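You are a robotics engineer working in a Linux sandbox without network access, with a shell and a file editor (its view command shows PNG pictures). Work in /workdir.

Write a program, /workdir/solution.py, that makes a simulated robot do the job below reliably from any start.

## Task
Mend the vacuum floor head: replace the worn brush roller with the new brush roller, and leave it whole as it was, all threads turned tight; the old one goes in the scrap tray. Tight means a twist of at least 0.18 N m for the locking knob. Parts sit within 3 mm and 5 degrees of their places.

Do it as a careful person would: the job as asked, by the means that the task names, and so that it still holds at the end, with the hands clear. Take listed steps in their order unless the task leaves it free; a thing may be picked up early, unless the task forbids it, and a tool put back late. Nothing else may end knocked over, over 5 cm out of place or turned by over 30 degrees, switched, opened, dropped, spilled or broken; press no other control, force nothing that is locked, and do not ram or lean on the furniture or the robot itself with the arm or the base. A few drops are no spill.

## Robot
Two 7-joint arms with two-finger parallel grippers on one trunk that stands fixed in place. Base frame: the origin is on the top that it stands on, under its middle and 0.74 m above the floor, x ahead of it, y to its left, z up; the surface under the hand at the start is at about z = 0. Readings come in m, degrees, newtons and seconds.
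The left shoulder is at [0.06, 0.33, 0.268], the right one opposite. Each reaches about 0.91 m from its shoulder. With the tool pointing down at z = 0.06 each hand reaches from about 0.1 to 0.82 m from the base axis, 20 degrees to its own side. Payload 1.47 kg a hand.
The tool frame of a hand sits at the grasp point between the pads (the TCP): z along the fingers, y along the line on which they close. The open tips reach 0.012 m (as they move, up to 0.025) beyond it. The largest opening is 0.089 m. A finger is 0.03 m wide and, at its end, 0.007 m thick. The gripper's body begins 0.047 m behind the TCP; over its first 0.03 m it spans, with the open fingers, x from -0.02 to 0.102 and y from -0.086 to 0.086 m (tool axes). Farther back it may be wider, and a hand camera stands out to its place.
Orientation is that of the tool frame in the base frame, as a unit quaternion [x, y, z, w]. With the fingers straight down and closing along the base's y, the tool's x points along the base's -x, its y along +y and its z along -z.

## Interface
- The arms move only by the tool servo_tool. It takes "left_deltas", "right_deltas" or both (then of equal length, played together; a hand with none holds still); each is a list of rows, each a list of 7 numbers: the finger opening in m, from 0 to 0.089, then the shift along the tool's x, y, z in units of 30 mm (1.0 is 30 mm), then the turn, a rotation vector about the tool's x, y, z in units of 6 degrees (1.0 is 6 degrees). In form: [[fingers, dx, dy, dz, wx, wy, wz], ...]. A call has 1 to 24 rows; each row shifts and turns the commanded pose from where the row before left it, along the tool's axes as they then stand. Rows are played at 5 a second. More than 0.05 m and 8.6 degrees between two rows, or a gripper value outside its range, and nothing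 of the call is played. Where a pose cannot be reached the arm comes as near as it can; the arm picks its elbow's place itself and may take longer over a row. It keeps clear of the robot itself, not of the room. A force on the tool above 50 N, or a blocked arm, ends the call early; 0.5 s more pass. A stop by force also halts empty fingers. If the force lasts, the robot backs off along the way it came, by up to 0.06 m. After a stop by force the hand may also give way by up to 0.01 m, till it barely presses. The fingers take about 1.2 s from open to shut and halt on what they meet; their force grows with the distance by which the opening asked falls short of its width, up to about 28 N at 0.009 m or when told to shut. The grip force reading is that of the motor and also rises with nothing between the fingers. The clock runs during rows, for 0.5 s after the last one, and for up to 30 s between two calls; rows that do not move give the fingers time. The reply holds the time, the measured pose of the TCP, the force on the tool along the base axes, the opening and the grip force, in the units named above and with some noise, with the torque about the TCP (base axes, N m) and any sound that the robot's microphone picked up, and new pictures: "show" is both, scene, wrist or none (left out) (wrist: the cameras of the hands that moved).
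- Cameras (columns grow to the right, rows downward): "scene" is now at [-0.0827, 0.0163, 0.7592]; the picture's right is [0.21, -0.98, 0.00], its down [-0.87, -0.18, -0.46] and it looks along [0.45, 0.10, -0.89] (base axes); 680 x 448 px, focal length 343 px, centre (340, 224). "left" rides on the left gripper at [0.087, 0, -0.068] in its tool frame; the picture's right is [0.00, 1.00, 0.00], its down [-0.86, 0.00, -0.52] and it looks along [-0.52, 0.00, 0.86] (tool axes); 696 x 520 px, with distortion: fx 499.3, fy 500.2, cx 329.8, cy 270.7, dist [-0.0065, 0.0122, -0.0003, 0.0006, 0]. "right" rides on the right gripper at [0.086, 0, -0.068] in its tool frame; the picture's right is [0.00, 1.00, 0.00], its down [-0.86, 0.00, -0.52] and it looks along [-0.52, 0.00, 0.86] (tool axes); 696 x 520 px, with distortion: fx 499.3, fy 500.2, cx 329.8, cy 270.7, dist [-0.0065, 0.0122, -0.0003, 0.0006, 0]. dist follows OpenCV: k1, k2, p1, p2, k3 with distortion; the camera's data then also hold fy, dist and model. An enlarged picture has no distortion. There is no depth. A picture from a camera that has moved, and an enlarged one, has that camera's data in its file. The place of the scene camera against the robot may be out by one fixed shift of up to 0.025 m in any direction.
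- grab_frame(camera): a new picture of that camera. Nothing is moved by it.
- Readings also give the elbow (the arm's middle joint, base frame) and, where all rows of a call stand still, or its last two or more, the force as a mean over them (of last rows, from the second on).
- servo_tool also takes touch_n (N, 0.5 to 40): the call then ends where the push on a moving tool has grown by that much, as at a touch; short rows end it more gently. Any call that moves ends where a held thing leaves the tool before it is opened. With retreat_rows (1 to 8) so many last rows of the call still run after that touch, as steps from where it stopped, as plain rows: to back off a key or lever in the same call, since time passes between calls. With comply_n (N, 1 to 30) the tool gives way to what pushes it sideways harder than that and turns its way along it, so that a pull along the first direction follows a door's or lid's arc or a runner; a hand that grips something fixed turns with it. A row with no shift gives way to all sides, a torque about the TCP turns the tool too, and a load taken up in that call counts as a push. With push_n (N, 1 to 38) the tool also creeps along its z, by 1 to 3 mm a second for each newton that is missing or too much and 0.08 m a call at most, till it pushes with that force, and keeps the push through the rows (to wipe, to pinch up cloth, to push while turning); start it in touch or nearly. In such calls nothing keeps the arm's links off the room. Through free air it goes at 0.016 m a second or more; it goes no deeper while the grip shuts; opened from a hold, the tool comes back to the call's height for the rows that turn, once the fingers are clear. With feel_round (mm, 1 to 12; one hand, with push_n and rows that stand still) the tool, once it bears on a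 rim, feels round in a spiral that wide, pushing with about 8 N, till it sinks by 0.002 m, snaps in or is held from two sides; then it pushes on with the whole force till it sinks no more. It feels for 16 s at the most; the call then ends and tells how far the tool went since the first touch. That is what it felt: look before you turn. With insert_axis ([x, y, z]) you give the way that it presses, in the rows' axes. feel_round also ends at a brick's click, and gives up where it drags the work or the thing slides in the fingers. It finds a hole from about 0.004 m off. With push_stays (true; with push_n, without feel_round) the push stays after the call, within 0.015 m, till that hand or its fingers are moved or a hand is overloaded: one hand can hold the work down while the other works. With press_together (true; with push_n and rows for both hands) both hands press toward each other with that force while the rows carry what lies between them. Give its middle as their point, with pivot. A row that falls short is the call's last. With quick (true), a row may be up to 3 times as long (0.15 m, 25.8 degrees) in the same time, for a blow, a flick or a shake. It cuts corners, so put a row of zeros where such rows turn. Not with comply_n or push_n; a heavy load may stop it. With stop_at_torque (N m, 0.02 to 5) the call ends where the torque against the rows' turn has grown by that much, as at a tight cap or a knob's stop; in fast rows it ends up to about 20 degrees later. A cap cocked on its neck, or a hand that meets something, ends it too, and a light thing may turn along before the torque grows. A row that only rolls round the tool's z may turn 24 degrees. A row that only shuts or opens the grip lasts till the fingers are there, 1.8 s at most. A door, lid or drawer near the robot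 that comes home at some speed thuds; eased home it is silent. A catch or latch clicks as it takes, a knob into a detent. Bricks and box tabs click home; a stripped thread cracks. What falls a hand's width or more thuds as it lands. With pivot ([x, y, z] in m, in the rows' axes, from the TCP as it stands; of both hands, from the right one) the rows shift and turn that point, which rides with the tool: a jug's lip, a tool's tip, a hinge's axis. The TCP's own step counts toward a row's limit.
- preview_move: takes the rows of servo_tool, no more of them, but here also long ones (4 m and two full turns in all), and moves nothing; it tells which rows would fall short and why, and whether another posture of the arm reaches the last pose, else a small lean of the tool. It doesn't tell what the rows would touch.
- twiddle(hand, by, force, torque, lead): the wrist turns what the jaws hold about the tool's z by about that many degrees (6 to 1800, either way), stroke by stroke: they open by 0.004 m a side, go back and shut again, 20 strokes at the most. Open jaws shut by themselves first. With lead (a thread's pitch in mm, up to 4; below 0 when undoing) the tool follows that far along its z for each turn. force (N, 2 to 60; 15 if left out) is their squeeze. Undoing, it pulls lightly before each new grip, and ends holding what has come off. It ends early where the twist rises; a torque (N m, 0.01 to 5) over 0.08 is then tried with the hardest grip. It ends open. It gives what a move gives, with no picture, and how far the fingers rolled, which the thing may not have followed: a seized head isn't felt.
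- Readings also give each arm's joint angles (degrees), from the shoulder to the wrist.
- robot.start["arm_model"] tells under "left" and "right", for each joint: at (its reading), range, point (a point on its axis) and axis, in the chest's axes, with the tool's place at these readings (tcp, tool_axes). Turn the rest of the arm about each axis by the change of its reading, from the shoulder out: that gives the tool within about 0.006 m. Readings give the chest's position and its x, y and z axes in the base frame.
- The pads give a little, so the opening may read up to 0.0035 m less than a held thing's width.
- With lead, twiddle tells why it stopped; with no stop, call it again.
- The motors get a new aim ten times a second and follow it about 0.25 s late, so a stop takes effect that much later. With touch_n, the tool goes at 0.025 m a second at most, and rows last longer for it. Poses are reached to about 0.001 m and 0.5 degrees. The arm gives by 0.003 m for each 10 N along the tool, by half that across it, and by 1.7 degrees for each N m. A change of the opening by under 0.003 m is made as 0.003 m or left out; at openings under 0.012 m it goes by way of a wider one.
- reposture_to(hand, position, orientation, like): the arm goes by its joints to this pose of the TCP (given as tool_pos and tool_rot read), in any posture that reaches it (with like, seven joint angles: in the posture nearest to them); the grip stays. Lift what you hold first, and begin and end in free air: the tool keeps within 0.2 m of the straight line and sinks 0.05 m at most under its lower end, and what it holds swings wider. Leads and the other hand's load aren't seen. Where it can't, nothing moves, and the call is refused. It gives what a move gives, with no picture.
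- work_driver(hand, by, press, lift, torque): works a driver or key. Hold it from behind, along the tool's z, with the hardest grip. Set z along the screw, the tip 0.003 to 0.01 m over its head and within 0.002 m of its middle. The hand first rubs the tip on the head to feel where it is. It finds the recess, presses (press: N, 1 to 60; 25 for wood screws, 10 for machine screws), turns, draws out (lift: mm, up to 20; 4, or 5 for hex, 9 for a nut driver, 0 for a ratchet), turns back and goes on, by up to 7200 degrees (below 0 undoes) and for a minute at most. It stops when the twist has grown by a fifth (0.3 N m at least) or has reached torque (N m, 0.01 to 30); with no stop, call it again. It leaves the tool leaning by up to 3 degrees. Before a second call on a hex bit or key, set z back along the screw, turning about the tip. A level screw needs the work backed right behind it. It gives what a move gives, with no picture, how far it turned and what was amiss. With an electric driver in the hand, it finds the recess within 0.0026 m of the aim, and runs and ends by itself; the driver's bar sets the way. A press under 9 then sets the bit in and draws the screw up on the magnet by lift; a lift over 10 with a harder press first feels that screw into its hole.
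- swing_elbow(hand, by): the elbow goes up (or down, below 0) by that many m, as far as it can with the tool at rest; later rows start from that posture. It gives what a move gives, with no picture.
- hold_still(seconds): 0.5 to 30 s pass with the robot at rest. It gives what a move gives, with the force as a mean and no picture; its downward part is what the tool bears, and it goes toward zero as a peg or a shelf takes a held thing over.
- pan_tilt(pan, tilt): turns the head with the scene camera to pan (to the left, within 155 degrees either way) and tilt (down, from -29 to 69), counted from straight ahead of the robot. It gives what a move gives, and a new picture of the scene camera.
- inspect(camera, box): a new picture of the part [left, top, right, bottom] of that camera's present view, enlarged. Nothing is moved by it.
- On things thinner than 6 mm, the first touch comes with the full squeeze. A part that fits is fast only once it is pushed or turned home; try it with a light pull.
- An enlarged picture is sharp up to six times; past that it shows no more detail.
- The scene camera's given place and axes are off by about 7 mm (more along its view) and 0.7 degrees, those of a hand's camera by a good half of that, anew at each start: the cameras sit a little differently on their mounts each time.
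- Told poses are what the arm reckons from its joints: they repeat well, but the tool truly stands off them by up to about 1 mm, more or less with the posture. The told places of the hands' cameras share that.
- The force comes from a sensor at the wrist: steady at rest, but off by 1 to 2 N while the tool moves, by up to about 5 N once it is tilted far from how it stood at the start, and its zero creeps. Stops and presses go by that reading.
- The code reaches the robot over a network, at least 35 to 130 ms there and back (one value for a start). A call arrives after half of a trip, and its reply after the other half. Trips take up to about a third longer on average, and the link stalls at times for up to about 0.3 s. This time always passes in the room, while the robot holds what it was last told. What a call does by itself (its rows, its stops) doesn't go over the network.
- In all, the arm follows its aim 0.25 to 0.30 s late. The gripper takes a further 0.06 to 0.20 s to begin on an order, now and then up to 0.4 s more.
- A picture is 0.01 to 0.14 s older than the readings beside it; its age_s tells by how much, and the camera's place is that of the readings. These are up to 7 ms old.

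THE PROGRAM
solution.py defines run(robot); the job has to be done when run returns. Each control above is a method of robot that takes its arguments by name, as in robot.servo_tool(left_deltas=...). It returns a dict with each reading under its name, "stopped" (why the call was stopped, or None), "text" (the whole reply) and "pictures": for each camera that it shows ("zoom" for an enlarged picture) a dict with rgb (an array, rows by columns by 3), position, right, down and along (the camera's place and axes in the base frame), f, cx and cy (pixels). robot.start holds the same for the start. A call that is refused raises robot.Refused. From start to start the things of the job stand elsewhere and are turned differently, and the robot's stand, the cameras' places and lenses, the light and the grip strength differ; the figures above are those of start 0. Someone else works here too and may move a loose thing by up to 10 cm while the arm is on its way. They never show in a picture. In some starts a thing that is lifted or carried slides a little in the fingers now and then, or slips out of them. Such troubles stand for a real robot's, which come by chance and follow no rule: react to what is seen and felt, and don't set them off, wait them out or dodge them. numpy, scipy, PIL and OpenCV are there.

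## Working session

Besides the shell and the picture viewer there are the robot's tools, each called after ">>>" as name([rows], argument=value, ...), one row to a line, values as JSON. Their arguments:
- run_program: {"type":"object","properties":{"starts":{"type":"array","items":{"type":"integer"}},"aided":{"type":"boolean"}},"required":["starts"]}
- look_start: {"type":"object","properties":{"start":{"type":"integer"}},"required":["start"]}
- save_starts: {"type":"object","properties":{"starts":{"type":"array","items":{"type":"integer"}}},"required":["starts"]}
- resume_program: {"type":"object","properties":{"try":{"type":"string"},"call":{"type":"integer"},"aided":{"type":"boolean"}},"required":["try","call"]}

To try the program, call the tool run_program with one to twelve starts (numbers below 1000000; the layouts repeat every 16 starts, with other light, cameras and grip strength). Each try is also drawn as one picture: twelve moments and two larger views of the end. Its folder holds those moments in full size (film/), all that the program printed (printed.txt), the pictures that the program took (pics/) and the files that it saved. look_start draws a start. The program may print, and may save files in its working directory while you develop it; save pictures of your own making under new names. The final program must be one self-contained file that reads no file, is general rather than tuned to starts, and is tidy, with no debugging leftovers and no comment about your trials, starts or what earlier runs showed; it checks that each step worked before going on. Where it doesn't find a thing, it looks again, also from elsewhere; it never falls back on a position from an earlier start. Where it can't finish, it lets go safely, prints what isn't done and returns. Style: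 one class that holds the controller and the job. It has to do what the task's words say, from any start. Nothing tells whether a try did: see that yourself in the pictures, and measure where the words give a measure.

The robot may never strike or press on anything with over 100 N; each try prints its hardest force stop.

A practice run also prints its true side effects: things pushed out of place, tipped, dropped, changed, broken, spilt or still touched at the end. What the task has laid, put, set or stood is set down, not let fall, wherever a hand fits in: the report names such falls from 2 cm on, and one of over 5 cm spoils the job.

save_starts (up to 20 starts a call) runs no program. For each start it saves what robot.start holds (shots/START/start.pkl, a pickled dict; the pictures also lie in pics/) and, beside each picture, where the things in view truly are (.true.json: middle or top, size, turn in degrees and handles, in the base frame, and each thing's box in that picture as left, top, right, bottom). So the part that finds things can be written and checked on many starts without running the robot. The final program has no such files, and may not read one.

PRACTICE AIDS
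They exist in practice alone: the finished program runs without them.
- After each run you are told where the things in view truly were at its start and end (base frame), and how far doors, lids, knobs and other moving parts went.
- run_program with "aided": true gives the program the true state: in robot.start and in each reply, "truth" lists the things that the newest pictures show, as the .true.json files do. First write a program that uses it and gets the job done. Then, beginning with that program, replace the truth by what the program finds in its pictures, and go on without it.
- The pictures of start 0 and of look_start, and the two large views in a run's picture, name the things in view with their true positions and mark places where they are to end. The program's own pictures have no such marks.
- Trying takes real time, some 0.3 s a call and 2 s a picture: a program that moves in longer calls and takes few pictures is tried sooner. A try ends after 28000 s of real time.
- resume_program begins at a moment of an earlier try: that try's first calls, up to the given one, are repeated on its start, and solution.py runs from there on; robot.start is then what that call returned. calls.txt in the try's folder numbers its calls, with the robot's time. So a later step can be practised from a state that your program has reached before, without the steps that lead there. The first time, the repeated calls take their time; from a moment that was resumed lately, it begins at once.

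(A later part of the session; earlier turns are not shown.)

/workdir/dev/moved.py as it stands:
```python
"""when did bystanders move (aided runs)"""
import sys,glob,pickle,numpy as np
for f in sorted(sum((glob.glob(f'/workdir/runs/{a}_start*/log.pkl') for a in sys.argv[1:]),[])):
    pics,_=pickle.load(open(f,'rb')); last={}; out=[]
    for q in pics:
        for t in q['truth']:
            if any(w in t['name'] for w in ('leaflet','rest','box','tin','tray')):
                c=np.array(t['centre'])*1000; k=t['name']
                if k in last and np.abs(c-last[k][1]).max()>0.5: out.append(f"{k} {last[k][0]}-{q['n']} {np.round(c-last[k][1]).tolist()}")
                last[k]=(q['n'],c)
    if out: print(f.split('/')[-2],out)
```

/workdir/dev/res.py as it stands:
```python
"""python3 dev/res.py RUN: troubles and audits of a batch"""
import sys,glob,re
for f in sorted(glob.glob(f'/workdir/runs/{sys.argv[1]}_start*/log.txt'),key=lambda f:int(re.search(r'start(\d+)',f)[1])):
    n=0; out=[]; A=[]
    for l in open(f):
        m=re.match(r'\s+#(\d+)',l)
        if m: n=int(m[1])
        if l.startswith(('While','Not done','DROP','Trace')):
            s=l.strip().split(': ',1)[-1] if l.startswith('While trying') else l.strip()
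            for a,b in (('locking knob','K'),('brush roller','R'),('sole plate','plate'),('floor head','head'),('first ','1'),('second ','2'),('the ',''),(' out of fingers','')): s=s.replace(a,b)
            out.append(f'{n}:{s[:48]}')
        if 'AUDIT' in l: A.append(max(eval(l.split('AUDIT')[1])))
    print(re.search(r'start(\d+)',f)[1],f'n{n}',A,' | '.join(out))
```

>>> run_program(starts=[71,68,72,76,78,79,69,74,75,73,66,64], aided=true)

```text
start 71: the program ran to its end; ended at 1015 s after 515 calls; force stops 0; side effects: none; picture: runs/034_start71/film.png
truly, at the start (base frame, m): vacuum floor head middle [0.234, 0.079, 0.024], turned -81.0 degrees; new brush roller middle [0.371, 0.403, 0.023], turned -113.0 degrees; sole plate middle [0.201, 0.074, 0.037], turned -81.0 degrees; locking knob middle [0.238, 0.131, 0.039], turned -81.0 degrees; locking knob middle [0.255, 0.032, 0.039], turned -81.0 degrees; worn brush roller middle [0.172, 0.069, 0.026], turned -81.0 degrees; scrap tray top [0.3, -0.26, 0.004], turned -90.0 degrees; leaflet middle [0.56, 0.085, 0.133], turned -87.0 degrees; brush rest middle [0.296, 0.337, 0.013], turned -101.0 degrees; scrap tray middle [0.3, -0.26, 0.015], turned -90.0 degrees; motor filters box middle [0.33, 0.64, 0.07], turned -78.0 degrees
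truly, at the end (base frame, m): vacuum floor head middle [0.229, 0.075, 0.024], turned -86.0 degrees; new brush roller middle [0.167, 0.072, 0.026], turned -86.0 degrees; sole plate middle [0.196, 0.073, 0.037], turned -86.0 degrees; locking knob middle [0.239, 0.126, 0.039], turned 166.0 degrees; locking knob middle [0.245, 0.026, 0.039], turned -163.0 degrees; worn brush roller middle [0.292, -0.265, 0.022], turned 0.0 degrees; scrap tray top [0.3, -0.26, 0.004], turned -90.0 degrees; brush rest middle [0.296, 0.337, 0.013], turned -101.0 degrees; leaflet middle [0.56, 0.085, 0.133], turned -87.0 degrees; motor filters box middle [0.33, 0.64, 0.07], turned -78.0 degrees; scrap tray middle [0.3, -0.26, 0.015], turned -90.0 degrees
While trying to screw the first locking knob on tight: the first locking knob isn't where it was
The floor head is mended.

start 68: the program ran to its end; ended at 970 s after 488 calls; force stops 0; side effects: none; picture: runs/034_start68/film.png
truly, at the start (base frame, m): vacuum floor head middle [0.332, 0.113, 0.024], turned -100.0 degrees; new brush roller middle [0.311, 0.447, 0.022], turned 131.0 degrees; sole plate middle [0.299, 0.119, 0.037], turned -100.0 degrees; locking knob middle [0.353, 0.16, 0.039], turned -100.0 degrees; locking knob middle [0.336, 0.062, 0.039], turned -100.0 degrees; worn brush roller middle [0.27, 0.124, 0.026], turned -100.0 degrees; scrap tray top [0.4, -0.26, 0.004], turned -90.0 degrees; brush rest middle [0.373, 0.338, 0.013], turned -89.0 degrees; scrap tray middle [0.4, -0.26, 0.015], turned -90.0 degrees; leaflet middle [0.632, 0.208, 0.133], turned -100.0 degrees; wheel wax tin lid middle [0.41, -0.42, 0.027], turned -90.0 degrees; motor filters box middle [0.43, 0.64,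 0.07], turned -78.0 degrees; wheel wax tin middle [0.41, -0.42, 0.013], turned -90.0 degrees
truly, at the end (base frame, m): vacuum floor head middle [0.329, 0.113, 0.024], turned -105.0 degrees; new brush roller middle [0.269, 0.129, 0.026], turned -105.0 degrees; sole plate middle [0.297, 0.122, 0.037], turned -105.0 degrees; locking knob middle [0.354, 0.158, 0.039], turned -5.0 degrees; locking knob middle [0.328, 0.061, 0.039], turned 153.0 degrees; worn brush roller middle [0.399, -0.267, 0.022], turned -180.0 degrees; scrap tray top [0.4, -0.26, 0.004], turned -90.0 degrees; brush rest middle [0.373, 0.338, 0.013], turned -89.0 degrees; leaflet middle [0.632, 0.208, 0.133], turned -100.0 degrees; wheel wax tin lid middle [0.41, -0.42, 0.027], turned -90.0 degrees; wheel wax tin middle [0.41, -0.42, 0.013], turned -90.0 degrees; scrap tray middle [0.4, -0.26, 0.015], turned -90.0 degrees
The floor head is mended.

start 72: the program ran to its end; ended at 873 s after 466 calls; force stops 0; side effects: none; picture: runs/034_start72/film.png
truly, at the start (base frame, m): vacuum floor head middle [0.313, -0.375, 0.024], turned -55.0 degrees; new brush roller middle [0.241, 0.099, 0.022], turned 84.0 degrees; sole plate middle [0.285, -0.394, 0.037], turned -55.0 degrees; locking knob middle [0.294, -0.327, 0.039], turned -55.0 degrees; locking knob middle [0.352, -0.409, 0.039], turned -55.0 degrees; worn brush roller middle [0.261, -0.411, 0.026], turned -55.0 degrees; scrap tray top [0.35, -0.61, 0.004], turned -90.0 degrees; brush rest middle [0.275, 0.002, 0.013], turned -60.0 degrees; wheel wax tin lid middle [0.36, -0.77, 0.027], turned -90.0 degrees; leaflet middle [0.585, -0.307, 0.133], turned -91.0 degrees; wheel wax tin middle [0.36,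 -0.77, 0.013], turned -90.0 degrees; scrap tray middle [0.35, -0.61, 0.015], turned -90.0 degrees; motor filters box middle [0.38, 0.29, 0.07], turned -78.0 degrees
truly, at the end (base frame, m): vacuum floor head middle [0.315, -0.376, 0.024], turned -59.0 degrees; new brush roller middle [0.262, -0.409, 0.026], turned -59.0 degrees; sole plate middle [0.287, -0.393, 0.037], turned -59.0 degrees; locking knob middle [0.3, -0.327, 0.039], turned 98.0 degrees; locking knob middle [0.352, -0.413, 0.039], turned -24.0 degrees; worn brush roller middle [0.352, -0.615, 0.022], turned 0.0 degrees; scrap tray top [0.35, -0.61, 0.004], turned -90.0 degrees; leaflet middle [0.585, -0.307, 0.133], turned -91.0 degrees; scrap tray middle [0.35, -0.61, 0.015], turned -90.0 degrees; brush rest middle [0.275, 0.002, 0.013], turned -60.0 degrees; motor filters box middle [0.38, 0.29, 0.07], turned -78.0 degrees
The floor head is mended.

start 76: the program ran to its end; ended at 1183 s after 611 calls; force stops 0; side effects: none; picture: runs/034_start76/film.png
truly, at the start (base frame, m): vacuum floor head middle [0.248, 0.191, 0.024], turned -99.0 degrees; new brush roller middle [0.416, 0.541, 0.021], turned -167.0 degrees; sole plate middle [0.215, 0.196, 0.037], turned -99.0 degrees; locking knob middle [0.268, 0.238, 0.039], turned -99.0 degrees; locking knob middle [0.252, 0.139, 0.039], turned -99.0 degrees; worn brush roller middle [0.185, 0.201, 0.026], turned -99.0 degrees; scrap tray top [0.43, 0.115, 0.004], turned 180.0 degrees; scrap tray middle [0.43, 0.115, 0.015], turned 180.0 degrees; leaflet middle [0.627, 0.239, 0.133], turned -83.0 degrees; brush rest middle [0.358, 0.456, 0.013], turned -104.0 degrees; motor filters box middle [0.43, 0.74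, 0.07], turned -78.0 degrees; wheel wax tin lid middle [0.41, -0.32, 0.027], turned -90.0 degrees; wheel wax tin middle [0.41, -0.32, 0.013], turned -90.0 degrees
truly, at the end (base frame, m): vacuum floor head middle [0.244, 0.183, 0.024], turned -105.0 degrees; new brush roller middle [0.184, 0.2, 0.026], turned 75.0 degrees; sole plate middle [0.211, 0.193, 0.037], turned -105.0 degrees; locking knob middle [0.269, 0.228, 0.039], turned -13.0 degrees; locking knob middle [0.243, 0.132, 0.039], turned 129.0 degrees; worn brush roller middle [0.432, 0.116, 0.022], turned -90.0 degrees; scrap tray top [0.43, 0.115, 0.004], turned 180.0 degrees; scrap tray middle [0.43, 0.115, 0.015], turned 180.0 degrees; brush rest middle [0.358, 0.456, 0.013], turned -104.0 degrees; leaflet middle [0.627, 0.239, 0.133], turned -83.0 degrees; motor filters box middle [0.43, 0.74, 0.07], turned -78.0 degrees
While trying to lay the new roller in its seats: the roller doesn't go into its seats
The floor head is mended.

start 78: the program ran to its end; ended at 1031 s after 511 calls; force stops 0; side effects: none; picture: runs/034_start78/film.png
truly, at the start (base frame, m): vacuum floor head middle [0.257, 0.061, 0.024], turned -115.0 degrees; new brush roller middle [0.137, 0.444, 0.018], turned -9.0 degrees; sole plate middle [0.227, 0.075, 0.037], turned -115.0 degrees; locking knob middle [0.289, 0.101, 0.039], turned -115.0 degrees; locking knob middle [0.248, 0.01, 0.039], turned -115.0 degrees; worn brush roller middle [0.2, 0.087, 0.026], turned -115.0 degrees; scrap tray top [0.3, -0.26, 0.004], turned -90.0 degrees; brush rest middle [0.29, 0.335, 0.013], turned -90.0 degrees; leaflet middle [0.519, 0.176, 0.133], turned -90.0 degrees; scrap tray middle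 [0.3, -0.26, 0.015], turned -90.0 degrees
truly, at the end (base frame, m): vacuum floor head middle [0.261, 0.063, 0.024], turned -127.0 degrees; new brush roller middle [0.211, 0.102, 0.026], turned -127.0 degrees; sole plate middle [0.234, 0.084, 0.037], turned -128.0 degrees; locking knob middle [0.301, 0.096, 0.039], turned 87.0 degrees; locking knob middle [0.24, 0.016, 0.039], turned 115.0 degrees; worn brush roller middle [0.3, -0.259, 0.022], turned -179.0 degrees; scrap tray top [0.3, -0.26, 0.004], turned -90.0 degrees; leaflet middle [0.519, 0.176, 0.133], turned -90.0 degrees; brush rest middle [0.29, 0.335, 0.013], turned -90.0 degrees; scrap tray middle [0.3, -0.26, 0.015], turned -90.0 degrees; motor filters box middle [0.33, 0.64, 0.07], turned -78.0 degrees
The floor head is mended.

start 79: the program ran to its end; ended at 934 s after 485 calls; force stops 0; side effects: none; picture: runs/034_start79/film.png
truly, at the start (base frame, m): vacuum floor head middle [0.222, 0.076, 0.024], turned -84.0 degrees; sole plate middle [0.189, 0.073, 0.037], turned -84.0 degrees; locking knob middle [0.23, 0.127, 0.039], turned -84.0 degrees; locking knob middle [0.24, 0.028, 0.039], turned -84.0 degrees; worn brush roller middle [0.16, 0.07, 0.026], turned -84.0 degrees; scrap tray top [0.3, -0.26, 0.004], turned -90.0 degrees; leaflet middle [0.519, 0.218, 0.133], turned -90.0 degrees; motor filters box middle [0.33, 0.64, 0.07], turned -78.0 degrees; brush rest middle [0.245, 0.34, 0.013], turned -78.0 degrees; scrap tray middle [0.3, -0.26, 0.015], turned -90.0 degrees
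truly, at the end (base frame, m): vacuum floor head middle [0.219, 0.074, 0.024], turned -86.0 degrees; new brush roller middle [0.156, 0.07, 0.026], turned 94.0 degrees; sole plate middle [0.186, 0.072, 0.037], turned -86.0 degrees; locking knob middle [0.227, 0.125, 0.039], turned 132.0 degrees; locking knob middle [0.235, 0.025, 0.039], turned 54.0 degrees; worn brush roller middle [0.3, -0.255, 0.022], turned 0.0 degrees; scrap tray top [0.3, -0.26, 0.004], turned -90.0 degrees; brush rest middle [0.245, 0.34, 0.013], turned -78.0 degrees; leaflet middle [0.519, 0.218, 0.133], turned -90.0 degrees; motor filters box middle [0.33, 0.64, 0.07], turned -78.0 degrees; scrap tray middle [0.3, -0.26, 0.015], turned -90.0 degrees
The floor head is mended.

start 69: the program ran to its end; ended at 949 s after 506 calls; force stops 0; side effects: none; picture: runs/034_start69/film.png
truly, at the start (base frame, m): vacuum floor head middle [0.189, 0.065, 0.024], turned -86.0 degrees; new brush roller middle [0.381, 0.202, 0.022], turned 103.0 degrees; sole plate middle [0.155, 0.062, 0.037], turned -86.0 degrees; locking knob middle [0.197, 0.115, 0.039], turned -86.0 degrees; locking knob middle [0.205, 0.016, 0.039], turned -86.0 degrees; worn brush roller middle [0.126, 0.06, 0.026], turned -86.0 degrees; scrap tray top [0.35, -0.26, 0.004], turned -90.0 degrees; leaflet middle [0.579, 0.104, 0.133], turned -92.0 degrees; brush rest middle [0.325, 0.306, 0.013], turned -85.0 degrees; scrap tray middle [0.35, -0.26, 0.015], turned -90.0 degrees; wheel wax tin lid middle [0.36, -0.42, 0.027], turned -90.0 degrees; wheel wax tin middle [0.36, -0.42, 0.013], turned -90.0 degrees
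truly, at the end (base frame, m): vacuum floor head middle [0.175, 0.056, 0.024], turned -97.0 degrees; new brush roller middle [0.113, 0.064, 0.026], turned -97.0 degrees; sole plate middle [0.141, 0.06, 0.037], turned -97.0 degrees; locking knob middle [0.194, 0.104, 0.039], turned -157.0 degrees; locking knob middle [0.182, 0.005, 0.039], turned 97.0 degrees; worn brush roller middle [0.348, -0.254, 0.022], turned 0.0 degrees; scrap tray top [0.35, -0.26, 0.004], turned -90.0 degrees; brush rest middle [0.325, 0.306, 0.013], turned -85.0 degrees; leaflet middle [0.579, 0.104, 0.133], turned -92.0 degrees; motor filters box middle [0.38, 0.64, 0.07], turned -78.0 degrees; scrap tray middle [0.35, -0.26, 0.015], turned -90.0 degrees
While trying to screw the second locking knob on tight: the second locking knob doesn't sit in its place
The floor head is mended.

start 74: the simulator could not run this start; take another

start 75: the program ran to its end; ended at 964 s after 498 calls; force stops 0; side effects: none; picture: runs/034_start75/film.png
truly, at the start (base frame, m): vacuum floor head middle [0.309, 0.067, 0.024], turned -128.0 degrees; new brush roller middle [0.296, 0.47, 0.018], turned 5.0 degrees; sole plate middle [0.283, 0.087, 0.037], turned -128.0 degrees; locking knob middle [0.35, 0.098, 0.039], turned -128.0 degrees; locking knob middle [0.288, 0.02, 0.039], turned -128.0 degrees; worn brush roller middle [0.26, 0.106, 0.026], turned -128.0 degrees; scrap tray top [0.4, -0.26, 0.004], turned -90.0 degrees; leaflet middle [0.577, 0.02, 0.133], turned -90.0 degrees; brush rest middle [0.39, 0.335, 0.013], turned -90.0 degrees; scrap tray middle [0.4, -0.26, 0.015], turned -90.0 degrees; wheel wax tin lid middle [0.41, -0.42, 0.027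], turned -90.0 degrees; wheel wax tin middle [0.41, -0.42, 0.013], turned -90.0 degrees; motor filters box middle [0.43, 0.64, 0.07], turned -78.0 degrees
truly, at the end (base frame, m): vacuum floor head middle [0.303, 0.067, 0.024], turned -132.0 degrees; new brush roller middle [0.257, 0.11, 0.026], turned -132.0 degrees; sole plate middle [0.278, 0.09, 0.037], turned -133.0 degrees; locking knob middle [0.346, 0.096, 0.039], turned -172.0 degrees; locking knob middle [0.278, 0.022, 0.039], turned 84.0 degrees; worn brush roller middle [0.395, -0.265, 0.022], turned -180.0 degrees; scrap tray top [0.4, -0.26, 0.004], turned -90.0 degrees; leaflet middle [0.577, 0.02, 0.133], turned -90.0 degrees; brush rest middle [0.39, 0.335, 0.013], turned -90.0 degrees; scrap tray middle [0.4, -0.26, 0.015], turned -90.0 degrees; motor filters box middle [0.43, 0.64, 0.07], turned -78.0 degrees
While trying to put the sole plate back: the sole plate slipped out of the fingers
The floor head is mended.

start 73: the program ran to its end; ended at 896 s after 487 calls; force stops 0; side effects: none; picture: runs/034_start73/film.png
truly, at the start (base frame, m): vacuum floor head middle [0.25, 0.099, 0.024], turned -114.0 degrees; new brush roller middle [0.486, 0.497, 0.018], turned -17.0 degrees; sole plate middle [0.219, 0.113, 0.037], turned -114.0 degrees; locking knob middle [0.282, 0.14, 0.039], turned -114.0 degrees; locking knob middle [0.241, 0.048, 0.039], turned -114.0 degrees; worn brush roller middle [0.192, 0.125, 0.026], turned -114.0 degrees; scrap tray top [0.4, -0.26, 0.004], turned -90.0 degrees; motor filters box middle [0.43, 0.64, 0.07], turned -78.0 degrees; leaflet middle [0.628, 0.155, 0.133], turned -90.0 degrees; brush rest middle [0.39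, 0.335, 0.013], turned -90.0 degrees; scrap tray middle [0.4, -0.26, 0.015], turned -90.0 degrees
truly, at the end (base frame, m): vacuum floor head middle [0.246, 0.1, 0.024], turned -115.0 degrees; new brush roller middle [0.189, 0.127, 0.026], turned -115.0 degrees; sole plate middle [0.216, 0.115, 0.037], turned -115.0 degrees; locking knob middle [0.279, 0.14, 0.039], turned -23.0 degrees; locking knob middle [0.236, 0.05, 0.039], turned -15.0 degrees; worn brush roller middle [0.4, -0.254, 0.022], turned 179.0 degrees; scrap tray top [0.4, -0.26, 0.004], turned -90.0 degrees; brush rest middle [0.39, 0.335, 0.013], turned -90.0 degrees; leaflet middle [0.628, 0.155, 0.133], turned -90.0 degrees; motor filters box middle [0.43, 0.64, 0.07], turned -78.0 degrees; scrap tray middle [0.4, -0.26, 0.015], turned -90.0 degrees
REFUSED reposture_to it found no way there; nothing moved
The floor head is mended.

start 66: the program ran to its end; ended at 949 s after 492 calls; force stops 0; side effects: none; picture: runs/034_start66/film.png
truly, at the start (base frame, m): vacuum floor head middle [0.301, 0.09, 0.024], turned -133.0 degrees; new brush roller middle [0.37, 0.495, 0.018], turned -154.0 degrees; sole plate middle [0.277, 0.113, 0.037], turned -133.0 degrees; locking knob middle [0.345, 0.118, 0.039], turned -133.0 degrees; locking knob middle [0.276, 0.045, 0.039], turned -133.0 degrees; worn brush roller middle [0.255, 0.133, 0.026], turned -133.0 degrees; scrap tray top [0.4, -0.26, 0.004], turned -90.0 degrees; leaflet middle [0.61, 0.039, 0.133], turned -86.0 degrees; brush rest middle [0.39, 0.335, 0.013], turned -90.0 degrees; scrap tray middle [0.4, -0.26, 0.015], turned -90.0 degrees; motor filters box middle [0.43, 0.64, 0.07], turned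 -78.0 degrees; wheel wax tin lid middle [0.41, -0.42, 0.027], turned -90.0 degrees
truly, at the end (base frame, m): vacuum floor head middle [0.296, 0.087, 0.024], turned -138.0 degrees; new brush roller middle [0.254, 0.134, 0.026], turned -138.0 degrees; sole plate middle [0.275, 0.112, 0.037], turned -138.0 degrees; locking knob middle [0.342, 0.111, 0.039], turned 83.0 degrees; locking knob middle [0.267, 0.045, 0.039], turned -93.0 degrees; worn brush roller middle [0.4, -0.256, 0.022], turned 180.0 degrees; scrap tray top [0.4, -0.26, 0.004], turned -90.0 degrees; brush rest middle [0.39, 0.335, 0.013], turned -90.0 degrees; leaflet middle [0.61, 0.039, 0.133], turned -86.0 degrees; scrap tray middle [0.4, -0.26, 0.015], turned -90.0 degrees; motor filters box middle [0.43, 0.64, 0.07], turned -78.0 degrees
The floor head is mended.

start 64: the program ran to its end; ended at 947 s after 504 calls; force stops 0; side effects: none; picture: runs/034_start64/film.png
truly, at the start (base frame, m): vacuum floor head middle [0.306, 0.059, 0.024], turned -137.0 degrees; new brush roller middle [0.344, 0.428, 0.018], turned -146.0 degrees; sole plate middle [0.284, 0.083, 0.037], turned -137.0 degrees; locking knob middle [0.352, 0.084, 0.039], turned -137.0 degrees; locking knob middle [0.278, 0.016, 0.039], turned -137.0 degrees; worn brush roller middle [0.264, 0.105, 0.026], turned -137.0 degrees; scrap tray top [0.4, -0.26, 0.004], turned -90.0 degrees; scrap tray middle [0.4, -0.26, 0.015], turned -90.0 degrees; leaflet middle [0.655, 0.117, 0.133], turned -90.0 degrees; brush rest middle [0.412, 0.333, 0.013], turned -84.0 degrees; wheel wax tin lid middle [0.41, -0.42, 0.027], turned -90.0 degrees; wheel wax tin middle [0.41, -0.42, 0.013], turned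 -90.0 degrees
truly, at the end (base frame, m): vacuum floor head middle [0.304, 0.06, 0.024], turned -147.0 degrees; new brush roller middle [0.27, 0.113, 0.026], turned 33.0 degrees; sole plate middle [0.285, 0.088, 0.037], turned -147.0 degrees; locking knob middle [0.352, 0.077, 0.039], turned 117.0 degrees; locking knob middle [0.269, 0.022, 0.039], turned 158.0 degrees; worn brush roller middle [0.4, -0.265, 0.022], turned 180.0 degrees; scrap tray top [0.4, -0.26, 0.004], turned -90.0 degrees; brush rest middle [0.412, 0.333, 0.013], turned -84.0 degrees; leaflet middle [0.655, 0.117, 0.133], turned -90.0 degrees; scrap tray middle [0.4, -0.26, 0.015], turned -90.0 degrees; motor filters box middle [0.43, 0.64, 0.07], turned -78.0 degrees
The floor head is mended.
```

```bash
cd /workdir; python3 dev/res.py 034; python3 dev/moved.py 034
```

```text
64 n504 [0.26, 0.33] 
66 n492 [0.29, 0.35] 
68 n488 [0.31, 0.32] 
69 n506 [0.32, 0.35] 211:plate slipped | 432:2K doesn't sit in its place
71 n515 [0.29, 0.29] 293:1K isn't where it was
72 n466 [0.34, 0.33] 
73 n486 [0.24, 0.39] 
75 n498 [0.28, 0.35] 276:plate slipped
76 n611 [0.3, 0.31] 219:plate slipped | 233:plate has been moved | 247:plate has been moved | 261:plate has been moved | 276:plate has been moved | 301:stopped in row 17 (right hand): arm was blocked  | 304:stopped in row 3 (right hand): arm was blocked;  | 307:stopped in row 8 (right hand): arm was blocked ( | 358:roller doesn't go into its seats
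78 n511 [0.27, 0.27] 
79 n485 [0.32, 0.33] 
```

```bash
cd /workdir; cat dev/sight.py
```

```text
"""Replaces the worn brush roller of a vacuum floor head.

Things are found by fitting models of their shapes to the hand cameras' pictures. Poses are 4 x 4 matrices in the
base frame. A hand's pose has its origin at the TCP, z up along the fingers and x the way its camera looks.
"""
import copy
import itertools
from types import SimpleNamespace

import cv2
import numpy as np
from scipy.optimize import least_squares
from scipy.spatial.transform import Rotation


# ---------------------------------------------------------------------------------------------------- geometry

def frame(x=0.0, y=0.0, z=0.0, yaw=0.0, pitch=0.0, roll=0.0):
    """A pose from m and degrees, or a stack of poses where lists of numbers are given."""
    numbers = np.stack(np.broadcast_arrays(x, y, z, yaw, pitch, roll), -1).astype(float)
    pose = np.zeros((*numbers.shape[:-1], 4, 4)) + np.eye(4)
    pose[..., :3, :3] = Rotation.from_euler("ZYX", numbers[..., 3:], degrees=True).as_matrix()
    pose[..., :3, 3] = numbers[..., :3]
    return pose


def apply(pose, points):
    return points @ pose[..., :3, :3].swapaxes(-1, -2) + pose[..., None, :3, 3]


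def relative(base, pose):
    return np.linalg.inv(base) @ pose


def raised(pose, by):
    return frame(z=by) @ pose


def level(pose, height):
    return raised(pose, height - pose[2, 3])


def at_least(pose, height):
    return level(pose, max(height, pose[2, 3]))


def angles(pose):
    """Yaw, pitch and roll in degrees."""
    return Rotation.from_matrix(pose[..., :3, :3]).as_euler("ZYX", degrees=True).T


def apart(a, b):
    """Distance (m) and angle (degrees) between two poses."""
    step = relative(a, b)
    return np.linalg.norm(step[:3, 3]), np.degrees(Rotation.from_matrix(step[:3, :3]).magnitude())


def wrap(angle):
    return (angle + 180) % 360 - 180


def line(start, end, step, turn=8.0):
    """Poses from start (left out) to end, at most step (m) and turn (degrees) apart."""
    distance, angle = apart(start, end)
    shares = np.linspace(0, 1, int(max(distance / step, angle / turn) * 0.999) + 2)[1:, None]
    change = relative(start, end)
    poses = frame(*(shares * change[:3, 3]).T)
    poses[:, :3, :3] = Rotation.from_rotvec(shares * Rotation.from_matrix(change[:3, :3]).as_rotvec()).as_matrix()
    return list(start @ poses)


def patch(low, high):
    """Points that cover a level rectangle."""
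    axes = [np.linspace(a, b, int((b - a) / 0.02) + 2) for a, b in zip(low, high)]
    return np.array(list(itertools.product(*axes, [0.0])))


# ------------------------------------------------------------------------------------------------------ shapes
# A shape is a list of convex solids (colour, corners), the hindmost first. Measures are given in mm.

TABLE, BODY, PLATE, YELLOW, ORANGE, WORN, RED, JOURNAL, STEEL, HIDDEN = range(10)
COLOURS = np.float32([[196, 186, 150], [56, 55, 53], [156, 158, 155], [205, 175, 60], [155, 75, 27], [97, 90, 76],
                      [155, 57, 52], [140, 140, 140], [130, 130, 124], [40, 40, 40]])
SIDES = (-1, 1)


def block(colour, x, y, z):
    return colour, np.array(list(itertools.product(x, y, z))) / 1000


def drum(colour, axis, span, centre, radius):
    turn = np.linspace(0, 2 * np.pi, 24, endpoint=False)
    ring = np.c_[np.cos(turn), np.sin(turn)] * radius + centre
    return colour, np.vstack([np.insert(ring, axis, end, axis=1) for end in span]) / 1000


def merged(*solids):
    return solids[0][0], np.vstack([corners for _, corners in solids])


def roller(colour):
    return [merged(drum(colour, 0, (-102.5, 102.5), (0, 0), 18), drum(colour, 0, (-103.9, 103.9), (0, 0), 16.6)),
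            *(drum(JOURNAL, 0, (103.9 * s, 119 * s), (0, 0), 10) for s in SIDES)]


def placed(shape, pose):
    return [(colour, apply(pose, corners)) for colour, corners in shape]


# The head and its sole plate have their origin on the table between the studs, with x toward the neck.
DECK = (-44, 24.3), (-99, 99)
SHELL = [block(BODY, *DECK, (2, 27.5)), drum(BODY, 0, (44.5, 84.6), (0, 19.1), 14.9),
         drum(BODY, 0, (24.3, 44.5), (0, 19.1), 17.6),
         *(drum(BODY, 1, (100.4 * s, 115.5 * s), (-4.1, 25.1), 23.7) for s in SIDES),
         block(BODY, (-109.8, -40.4), (-124.6, 124.6), (1, 28)),
         *(block(BODY, (-106, -44.4), (108.2 * s, 124.7 * s), (1, 38)) for s in SIDES)]
STUDS = [drum(STEEL, 2, (27.5, 44), (0, 50 * s), 2.5) for s in SIDES]
BARS = [((-109.7, -95.2), (-124.7, 124.7)), ((-55, -36.3), (-124.7, 124.7)),
        *(((-109.7, -36.3), (106.1 * s, 124.7 * s)) for s in SIDES)]
SOLE_RIM = [block(BODY, (-36, 18), (-75, 75), (28, 32)), *(block(BODY, x, y, (38.3, 42)) for x, y in BARS)]
SOLE = [block(PLATE, (-36, 18), (-75, 75), (32,)), *(block(PLATE, x, y, (42,)) for x, y in BARS)]
KNOB = [drum(YELLOW, 2, (1.2, 12.9), (0, 0), 12.6)]
KNOB_ON_RIM = [drum(YELLOW, 0, (-5.8, 5.8), (0, 0), 12.6)]
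WORN_ROLLER, NEW_ROLLER = roller(WORN), roller(ORANGE)
TRAY = [merged(block(RED, (-139.3, 139.3), (-35, 35), (3, 30)), block(RED, (-132, 132), (-42.3, 42.3), (3, 30)))]


# ------------------------------------------------------------------------------------------------------ vision

MIX = np.float32([[1 / 3, 2, 0], [1 / 3, -2, 2], [1 / 3, 0, -2]])
CELL = 0.004
CORNER = np.array([-0.1, -0.9])
GRID = CORNER + CELL * np.stack(np.meshgrid(np.arange(225), np.arange(450)), -1)


def features(rgb):
    """Log brightness and two log colour ratios: shading changes only the first."""
    return np.log(np.float32(rgb) + 16) @ MIX


SHADES = features(COLOURS)


def tip_reach(gap):
    """How far the finger tips stand beyond the TCP at this opening."""
    return np.sqrt(0.055 ** 2 - (gap / 2 - 0.009) ** 2) - 0.0295


def make_view(picture, hand_pose, gap, fix):
    """A picture ready for measuring. fix corrects the camera's told place; hidden marks the fingers and the rim."""
    lens = np.array([[picture["f"], 0, picture["cx"]], [0, picture.get("fy", picture["f"]), picture["cy"]], [0, 0, 1]])
    rgb = cv2.undistort(np.asarray(picture["rgb"]), lens, np.array(picture.get("dist", np.zeros(5)), float))
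    told = np.eye(4)
    told[:3] = np.column_stack([picture[key] for key in ("right", "down", "along", "position")])
    view = SimpleNamespace(lens=lens, told=told, fix=fix, rgb=cv2.GaussianBlur(np.float32(rgb), (0, 0), 0.8),
                           hidden=np.ones(rgb.shape[:2], np.uint8))
    view.hidden[4:-4, 4:-4] = 0
    tip, half = -1000 * tip_reach(gap), 500 * gap
    for s in SIDES:
        for _, corners in (block(HIDDEN, (-17, 17), (s * (half - 1.5), s * (half + 10)), (tip - 1.5, tip + 60)),
                           block(HIDDEN, (-17, 17), (s * half, s * (half + 17)), (tip + 18, tip + 60)),
                           block(HIDDEN, (-12, 12), (s * half, s * (half + 30)), (tip + 40, tip + 60))):
            cv2.fillConvexPoly(view.hidden, cv2.convexHull(np.int32(project(view, apply(hand_pose, corners)))), 1)
    return view


def project(view, points, fix=None):
    camera = view.told @ frame(*(view.fix if fix is None else fix))
    rays = (points - camera[:3, 3]) @ camera[:3, :3] @ view.lens.T
    return rays[..., :2] / np.maximum(rays[..., 2:], 0.01)


def sample(image, pixels, mode=cv2.INTER_LINEAR):
    return cv2.remap(image, np.float32(pixels), None, mode, borderMode=cv2.BORDER_REPLICATE)


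def paint(shape, to_pixels, size):
    """Draws a shape: gives an image of colour numbers and each solid's outline as numbers of its corners."""
    labels, outlines = np.zeros(size, np.uint8), []
    for colour, corners in shape:
        pixels = np.float32(np.clip(to_pixels(corners), -3000, 3000))
        outlines.append(cv2.convexHull(pixels, returnPoints=False)[:, 0])
        cv2.fillConvexPoly(labels, np.int32(np.round(pixels[outlines[-1]] * 16)), colour, shift=4)
    return labels, outlines


def outline(view, shape, pose, behind, before):
    """The visible outline of a shape: its points, their normals in the picture, the colour step across them, and
    where a shine may turn that step round."""
    camera = relative(pose, view.told)[0, 3]  # a journal is in front of its roller when seen from beyond that end
    shape = sorted(shape, key=lambda solid: (solid[0] == JOURNAL) * (camera / solid[1][0, 0] - 1 if solid[0] == JOURNAL else 0))
    cover = [(HIDDEN, corners) for _, corners in before]
    labels, hulls = paint([*behind, *placed(shape, pose), *cover], lambda p: project(view, p), view.hidden.shape)
    labels[view.hidden > 0] = HIDDEN
    a, b, colour = map(np.concatenate, zip(*((corners[hull], corners[np.roll(hull, -1)], np.full(len(hull), colour))
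                                             for (colour, corners), hull in zip(shape, hulls[len(behind):]))))
    along = project(view, apply(pose, b)) - project(view, apply(pose, a))
    length = np.linalg.norm(along, axis=1) + 1e-9
    count = np.clip(np.round(length / 6), 1, 150).astype(int)
    edge = np.repeat(np.arange(len(a)), count)
    share = (np.arange(len(edge)) - np.repeat(np.cumsum(count) - count, count) + 0.5) / count[edge]
    points = a[edge] + (b - a)[edge] * share[:, None]
    normals = (along[:, ::-1] * (1, -1) / length[:, None])[edge]
    across = project(view, apply(pose, points)) + normals * np.array([-2, 2, 4])[:, None, None]
    inner, outer, farther = sample(labels, across, cv2.INTER_NEAREST)
    step = SHADES[inner] - SHADES[outer]
    keep = (inner == colour[edge]) & (outer == farther) & (outer < STEEL) & (np.linalg.norm(step, axis=1) > 0.3)
    keep &= (inner != BODY) | (points[:, 2] > 0.012)  # lower down, the dark body merges with its shadow
    keep &= (inner != JOURNAL) | (outer != TABLE)     # and a journal mirrors the table
    shiny = np.isin(inner, (WORN, JOURNAL)) & np.isin(outer, (BODY, PLATE, WORN))
    return points[keep], normals[keep], step[keep], shiny[keep]


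def find_edges(view, shape, pose, behind, before, reach):
    """Pairs the outline's points with picture edges of the right colours within reach (pixels).
    Gives the points, their normals, the edges' pixels and which of them were found."""
    points, normals, step, shiny = outline(view, shape, pose, behind, before)
    if not len(points):
        return points, normals, normals, np.zeros(0, bool)
    pixels = project(view, apply(pose, points))
    step[np.linalg.norm(step[:, 1:], axis=1) > 1.2 * abs(step[:, 0]), 0] = 0
    offsets = np.arange(-reach - 4, reach + 5)
    across = pixels[:, None] + normals[:, None] * offsets[:, None]
    seen = sum(sample(view.rgb, across + normals[:, None, ::-1] * (t, -t)) for t in (-2, 0, 2)) / 3 + 16
    profile = np.einsum("nsc,nc->ns", seen / seen.mean(1, keepdims=True) @ MIX, step / (step ** 2).sum(1)[:, None])
    slope, rise = profile[:, 2:-4] - profile[:, 4:-2], profile[:, :-8] - profile[:, 8:]
    sign = np.where(shiny[:, None], np.sign(slope), 1)
    slope, rise = slope * sign, rise * sign[:, 1:-1]
    peak = (slope[:, 1:-1] >= slope[:, :-2]) & (slope[:, 1:-1] > slope[:, 2:])
    merit = peak * np.minimum(slope[:, 1:-1], np.minimum(rise, 0.6)) * (1 - 0.5 * (offsets[4:-4] / reach) ** 2)
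    best = merit.argmax(1)
    low, top, high = (slope[np.arange(len(best)), best + i] for i in range(3))
    shift = offsets[4:-4][best] + np.clip((high - low) / (4 * top - 2 * low - 2 * high + 1e-9), -0.5, 0.5)
    return points, normals, pixels + normals * shift[:, None], merit.max(1) > 0.08


def fit(views, shape, start, slack, behind=(), before=(), reaches=(14, 7, 4), calibrate=False):
    """Moves a shape onto the edges in the views; slack tells how free it is along and about its own axes.
    With calibrate the camera's fix is fitted too. Gives the pose and the match: the share of the outline that
    lies on edges, taken along whichever of the shape's level axes is borne out less."""
    scale = np.r_[slack, np.array([0.005, 0.005, 0.008, 0.6, 0.6, 0.6]) * calibrate]
    state, free = np.r_[np.zeros(6), views[0].fix], scale > 0

    def errors(numbers):
        pose, fix = start @ frame(*numbers[:6]), numbers[6:] if calibrate else None
        return np.concatenate([((project(view, apply(pose, points), fix) - pixels) * normals).sum(1)
                               for view, (points, normals, pixels, _) in zip(views, edges)])

    def misfit(x):
        state[free] = x * scale[free]
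        return np.r_[errors(state)[found], 0.5 * x]

    for reach in reaches:
        edges = [find_edges(view, shape, start @ frame(*state[:6]), behind, before, reach) for view in views]
        found = np.concatenate([edge[3] for edge in edges])
        if found.sum() < 12:
            return start, 0.0
        misfit(least_squares(misfit, state[free] / scale[free], loss="cauchy", f_scale=reach / 4, max_nfev=15).x)
        if calibrate:
            views[0].fix[:] = state[6:]
    left = errors(state)
    weights = [(errors(state + 0.001 * np.eye(12)[axis]) - left) ** 2 for axis in (0, 1)]
    return start @ frame(*state[:6]), min(w[found & (abs(left) < 2.5)].sum() / (w.sum() + 1) for w in weights)


def split_table(view):
    """Which pixels show bare table (the large, smooth, beige regions), and each pixel's colour against the table's."""
    colours = features(cv2.GaussianBlur(view.rgb, (0, 0), 1.3))
    change = np.linalg.norm(np.dstack(np.gradient(colours * np.float32([1, 0.6, 0.6]), axis=(0, 1))), axis=2)
    smooth = np.uint8((change < 0.006 + 2 * np.median(change)) & (view.hidden == 0))
    count, regions, stats, _ = cv2.connectedComponentsWithStats(cv2.erode(smooth, np.ones((5, 5))), connectivity=4)
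    area = stats[:, cv2.CC_STAT_AREA] * (np.arange(count) > 0)
    mean = np.stack([np.bincount(regions.ravel(), colours[..., c].ravel()) for c in range(3)], 1) / stats[:, -1:]
    main = np.argmax(area * np.clip(mean[:, 2], 0.01, 0.6) * (mean[:, 1] < 0.5))
    alike = (area > 8000) & (abs(mean - mean[main]) < (0.9, 0.15, 0.15)).all(1)
    table = alike[regions] & (abs(colours - mean[main])[..., 1:] < 0.3).all(2)
    sums = cv2.blur(cv2.blur(np.dstack([colours, np.ones_like(change)]) * table[..., None], (101, 101)), (101, 101))
    local = (sums[..., :3] + 0.01 * mean[main]) / (sums[..., 3:] + 0.01)
    return cv2.dilate(np.uint8(table), np.ones((7, 7))), np.float32(colours - local)


def from_above(view, image, height):
    """An image of the view laid on the grid at that height, and which cells the view shows."""
    pixels = project(view, np.insert(GRID, 2, height, axis=2))
    return sample(image, pixels), sample(view.hidden, pixels, cv2.INTER_NEAREST) == 0


def read_map(cells, points):
    column, row = np.moveaxis(np.int32(np.clip((points[..., :2] - CORNER) / CELL + 0.5, 0, (224, 449))), -1, 0)
    return cells[row, column]


def mark(cells, points, pose, value):
    cv2.fillConvexPoly(cells, cv2.convexHull(np.int32((apply(pose, points)[:, :2] - CORNER) / CELL + 0.5)), value)


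def distance_map(free):
    return cv2.distanceTransform(np.uint8(free), cv2.DIST_L2, 5) * CELL


def candidates(views, shape, height, allowed):
    """Level poses at which the colours in the views look most like the shape, with its origin at that height."""
    corners = np.vstack([corners for _, corners in shape])
    colours = [colour for colour in np.unique(paint(shape, lambda p: p[:, :2] / CELL + 50, (101, 101))[0]) if 0 < colour < JOURNAL]
    usual = SHADES[colours] - SHADES[TABLE]
    likeness, seen = np.zeros((*GRID.shape[:2], len(colours)), np.float32), 0
    for view in views:
        table, contrast = split_table(view)
        top, shown = from_above(view, np.dstack([contrast, table]), height + 0.8 * corners[:, 2].max())
        spreads = np.array([0.35, 0.15, 0.15]) + 0.25 * abs(usual) * (0, 1, 1)
        like = np.exp(-0.5 * (((top[..., None, :3] - usual) / spreads) ** 2).sum(-1))
        likeness += like * (1 - top[..., 3:]) * shown[..., None]
        seen = seen + shown
    likeness /= np.maximum(seen, 1)[..., None]
    size = int(np.linalg.norm(corners[:, :2], axis=1).max() / CELL) + 5
    yaws, scores = np.arange(0, 360 if size > 10 else 1, 6), []
    for yaw in yaws:
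        labels, _ = paint(placed(shape, frame(yaw=yaw)), lambda p: p[:, :2] / CELL + size, (2 * size + 1,) * 2)
        ring = (cv2.dilate(labels, np.ones((7, 7))) > 0) & (cv2.dilate(labels, np.ones((3, 3))) == 0)
        scores.append(sum(cv2.filter2D(likeness[..., i], -1, np.float32(
            (labels == colour) / max((labels == colour).sum(), 1) - 0.7 * ring / ring.sum())) for i, colour in enumerate(colours)))
    score, best = np.max(scores, 0) * allowed / len(colours), np.argmax(scores, 0)
    for _ in range(3):
        cell = np.unravel_index(score.argmax(), score.shape)
        if score[cell] > 0.08:
            yield frame(*GRID[cell], height, yaws[best[cell]])
        score[np.linalg.norm(GRID - GRID[cell], axis=2) < 0.03] = 0
```

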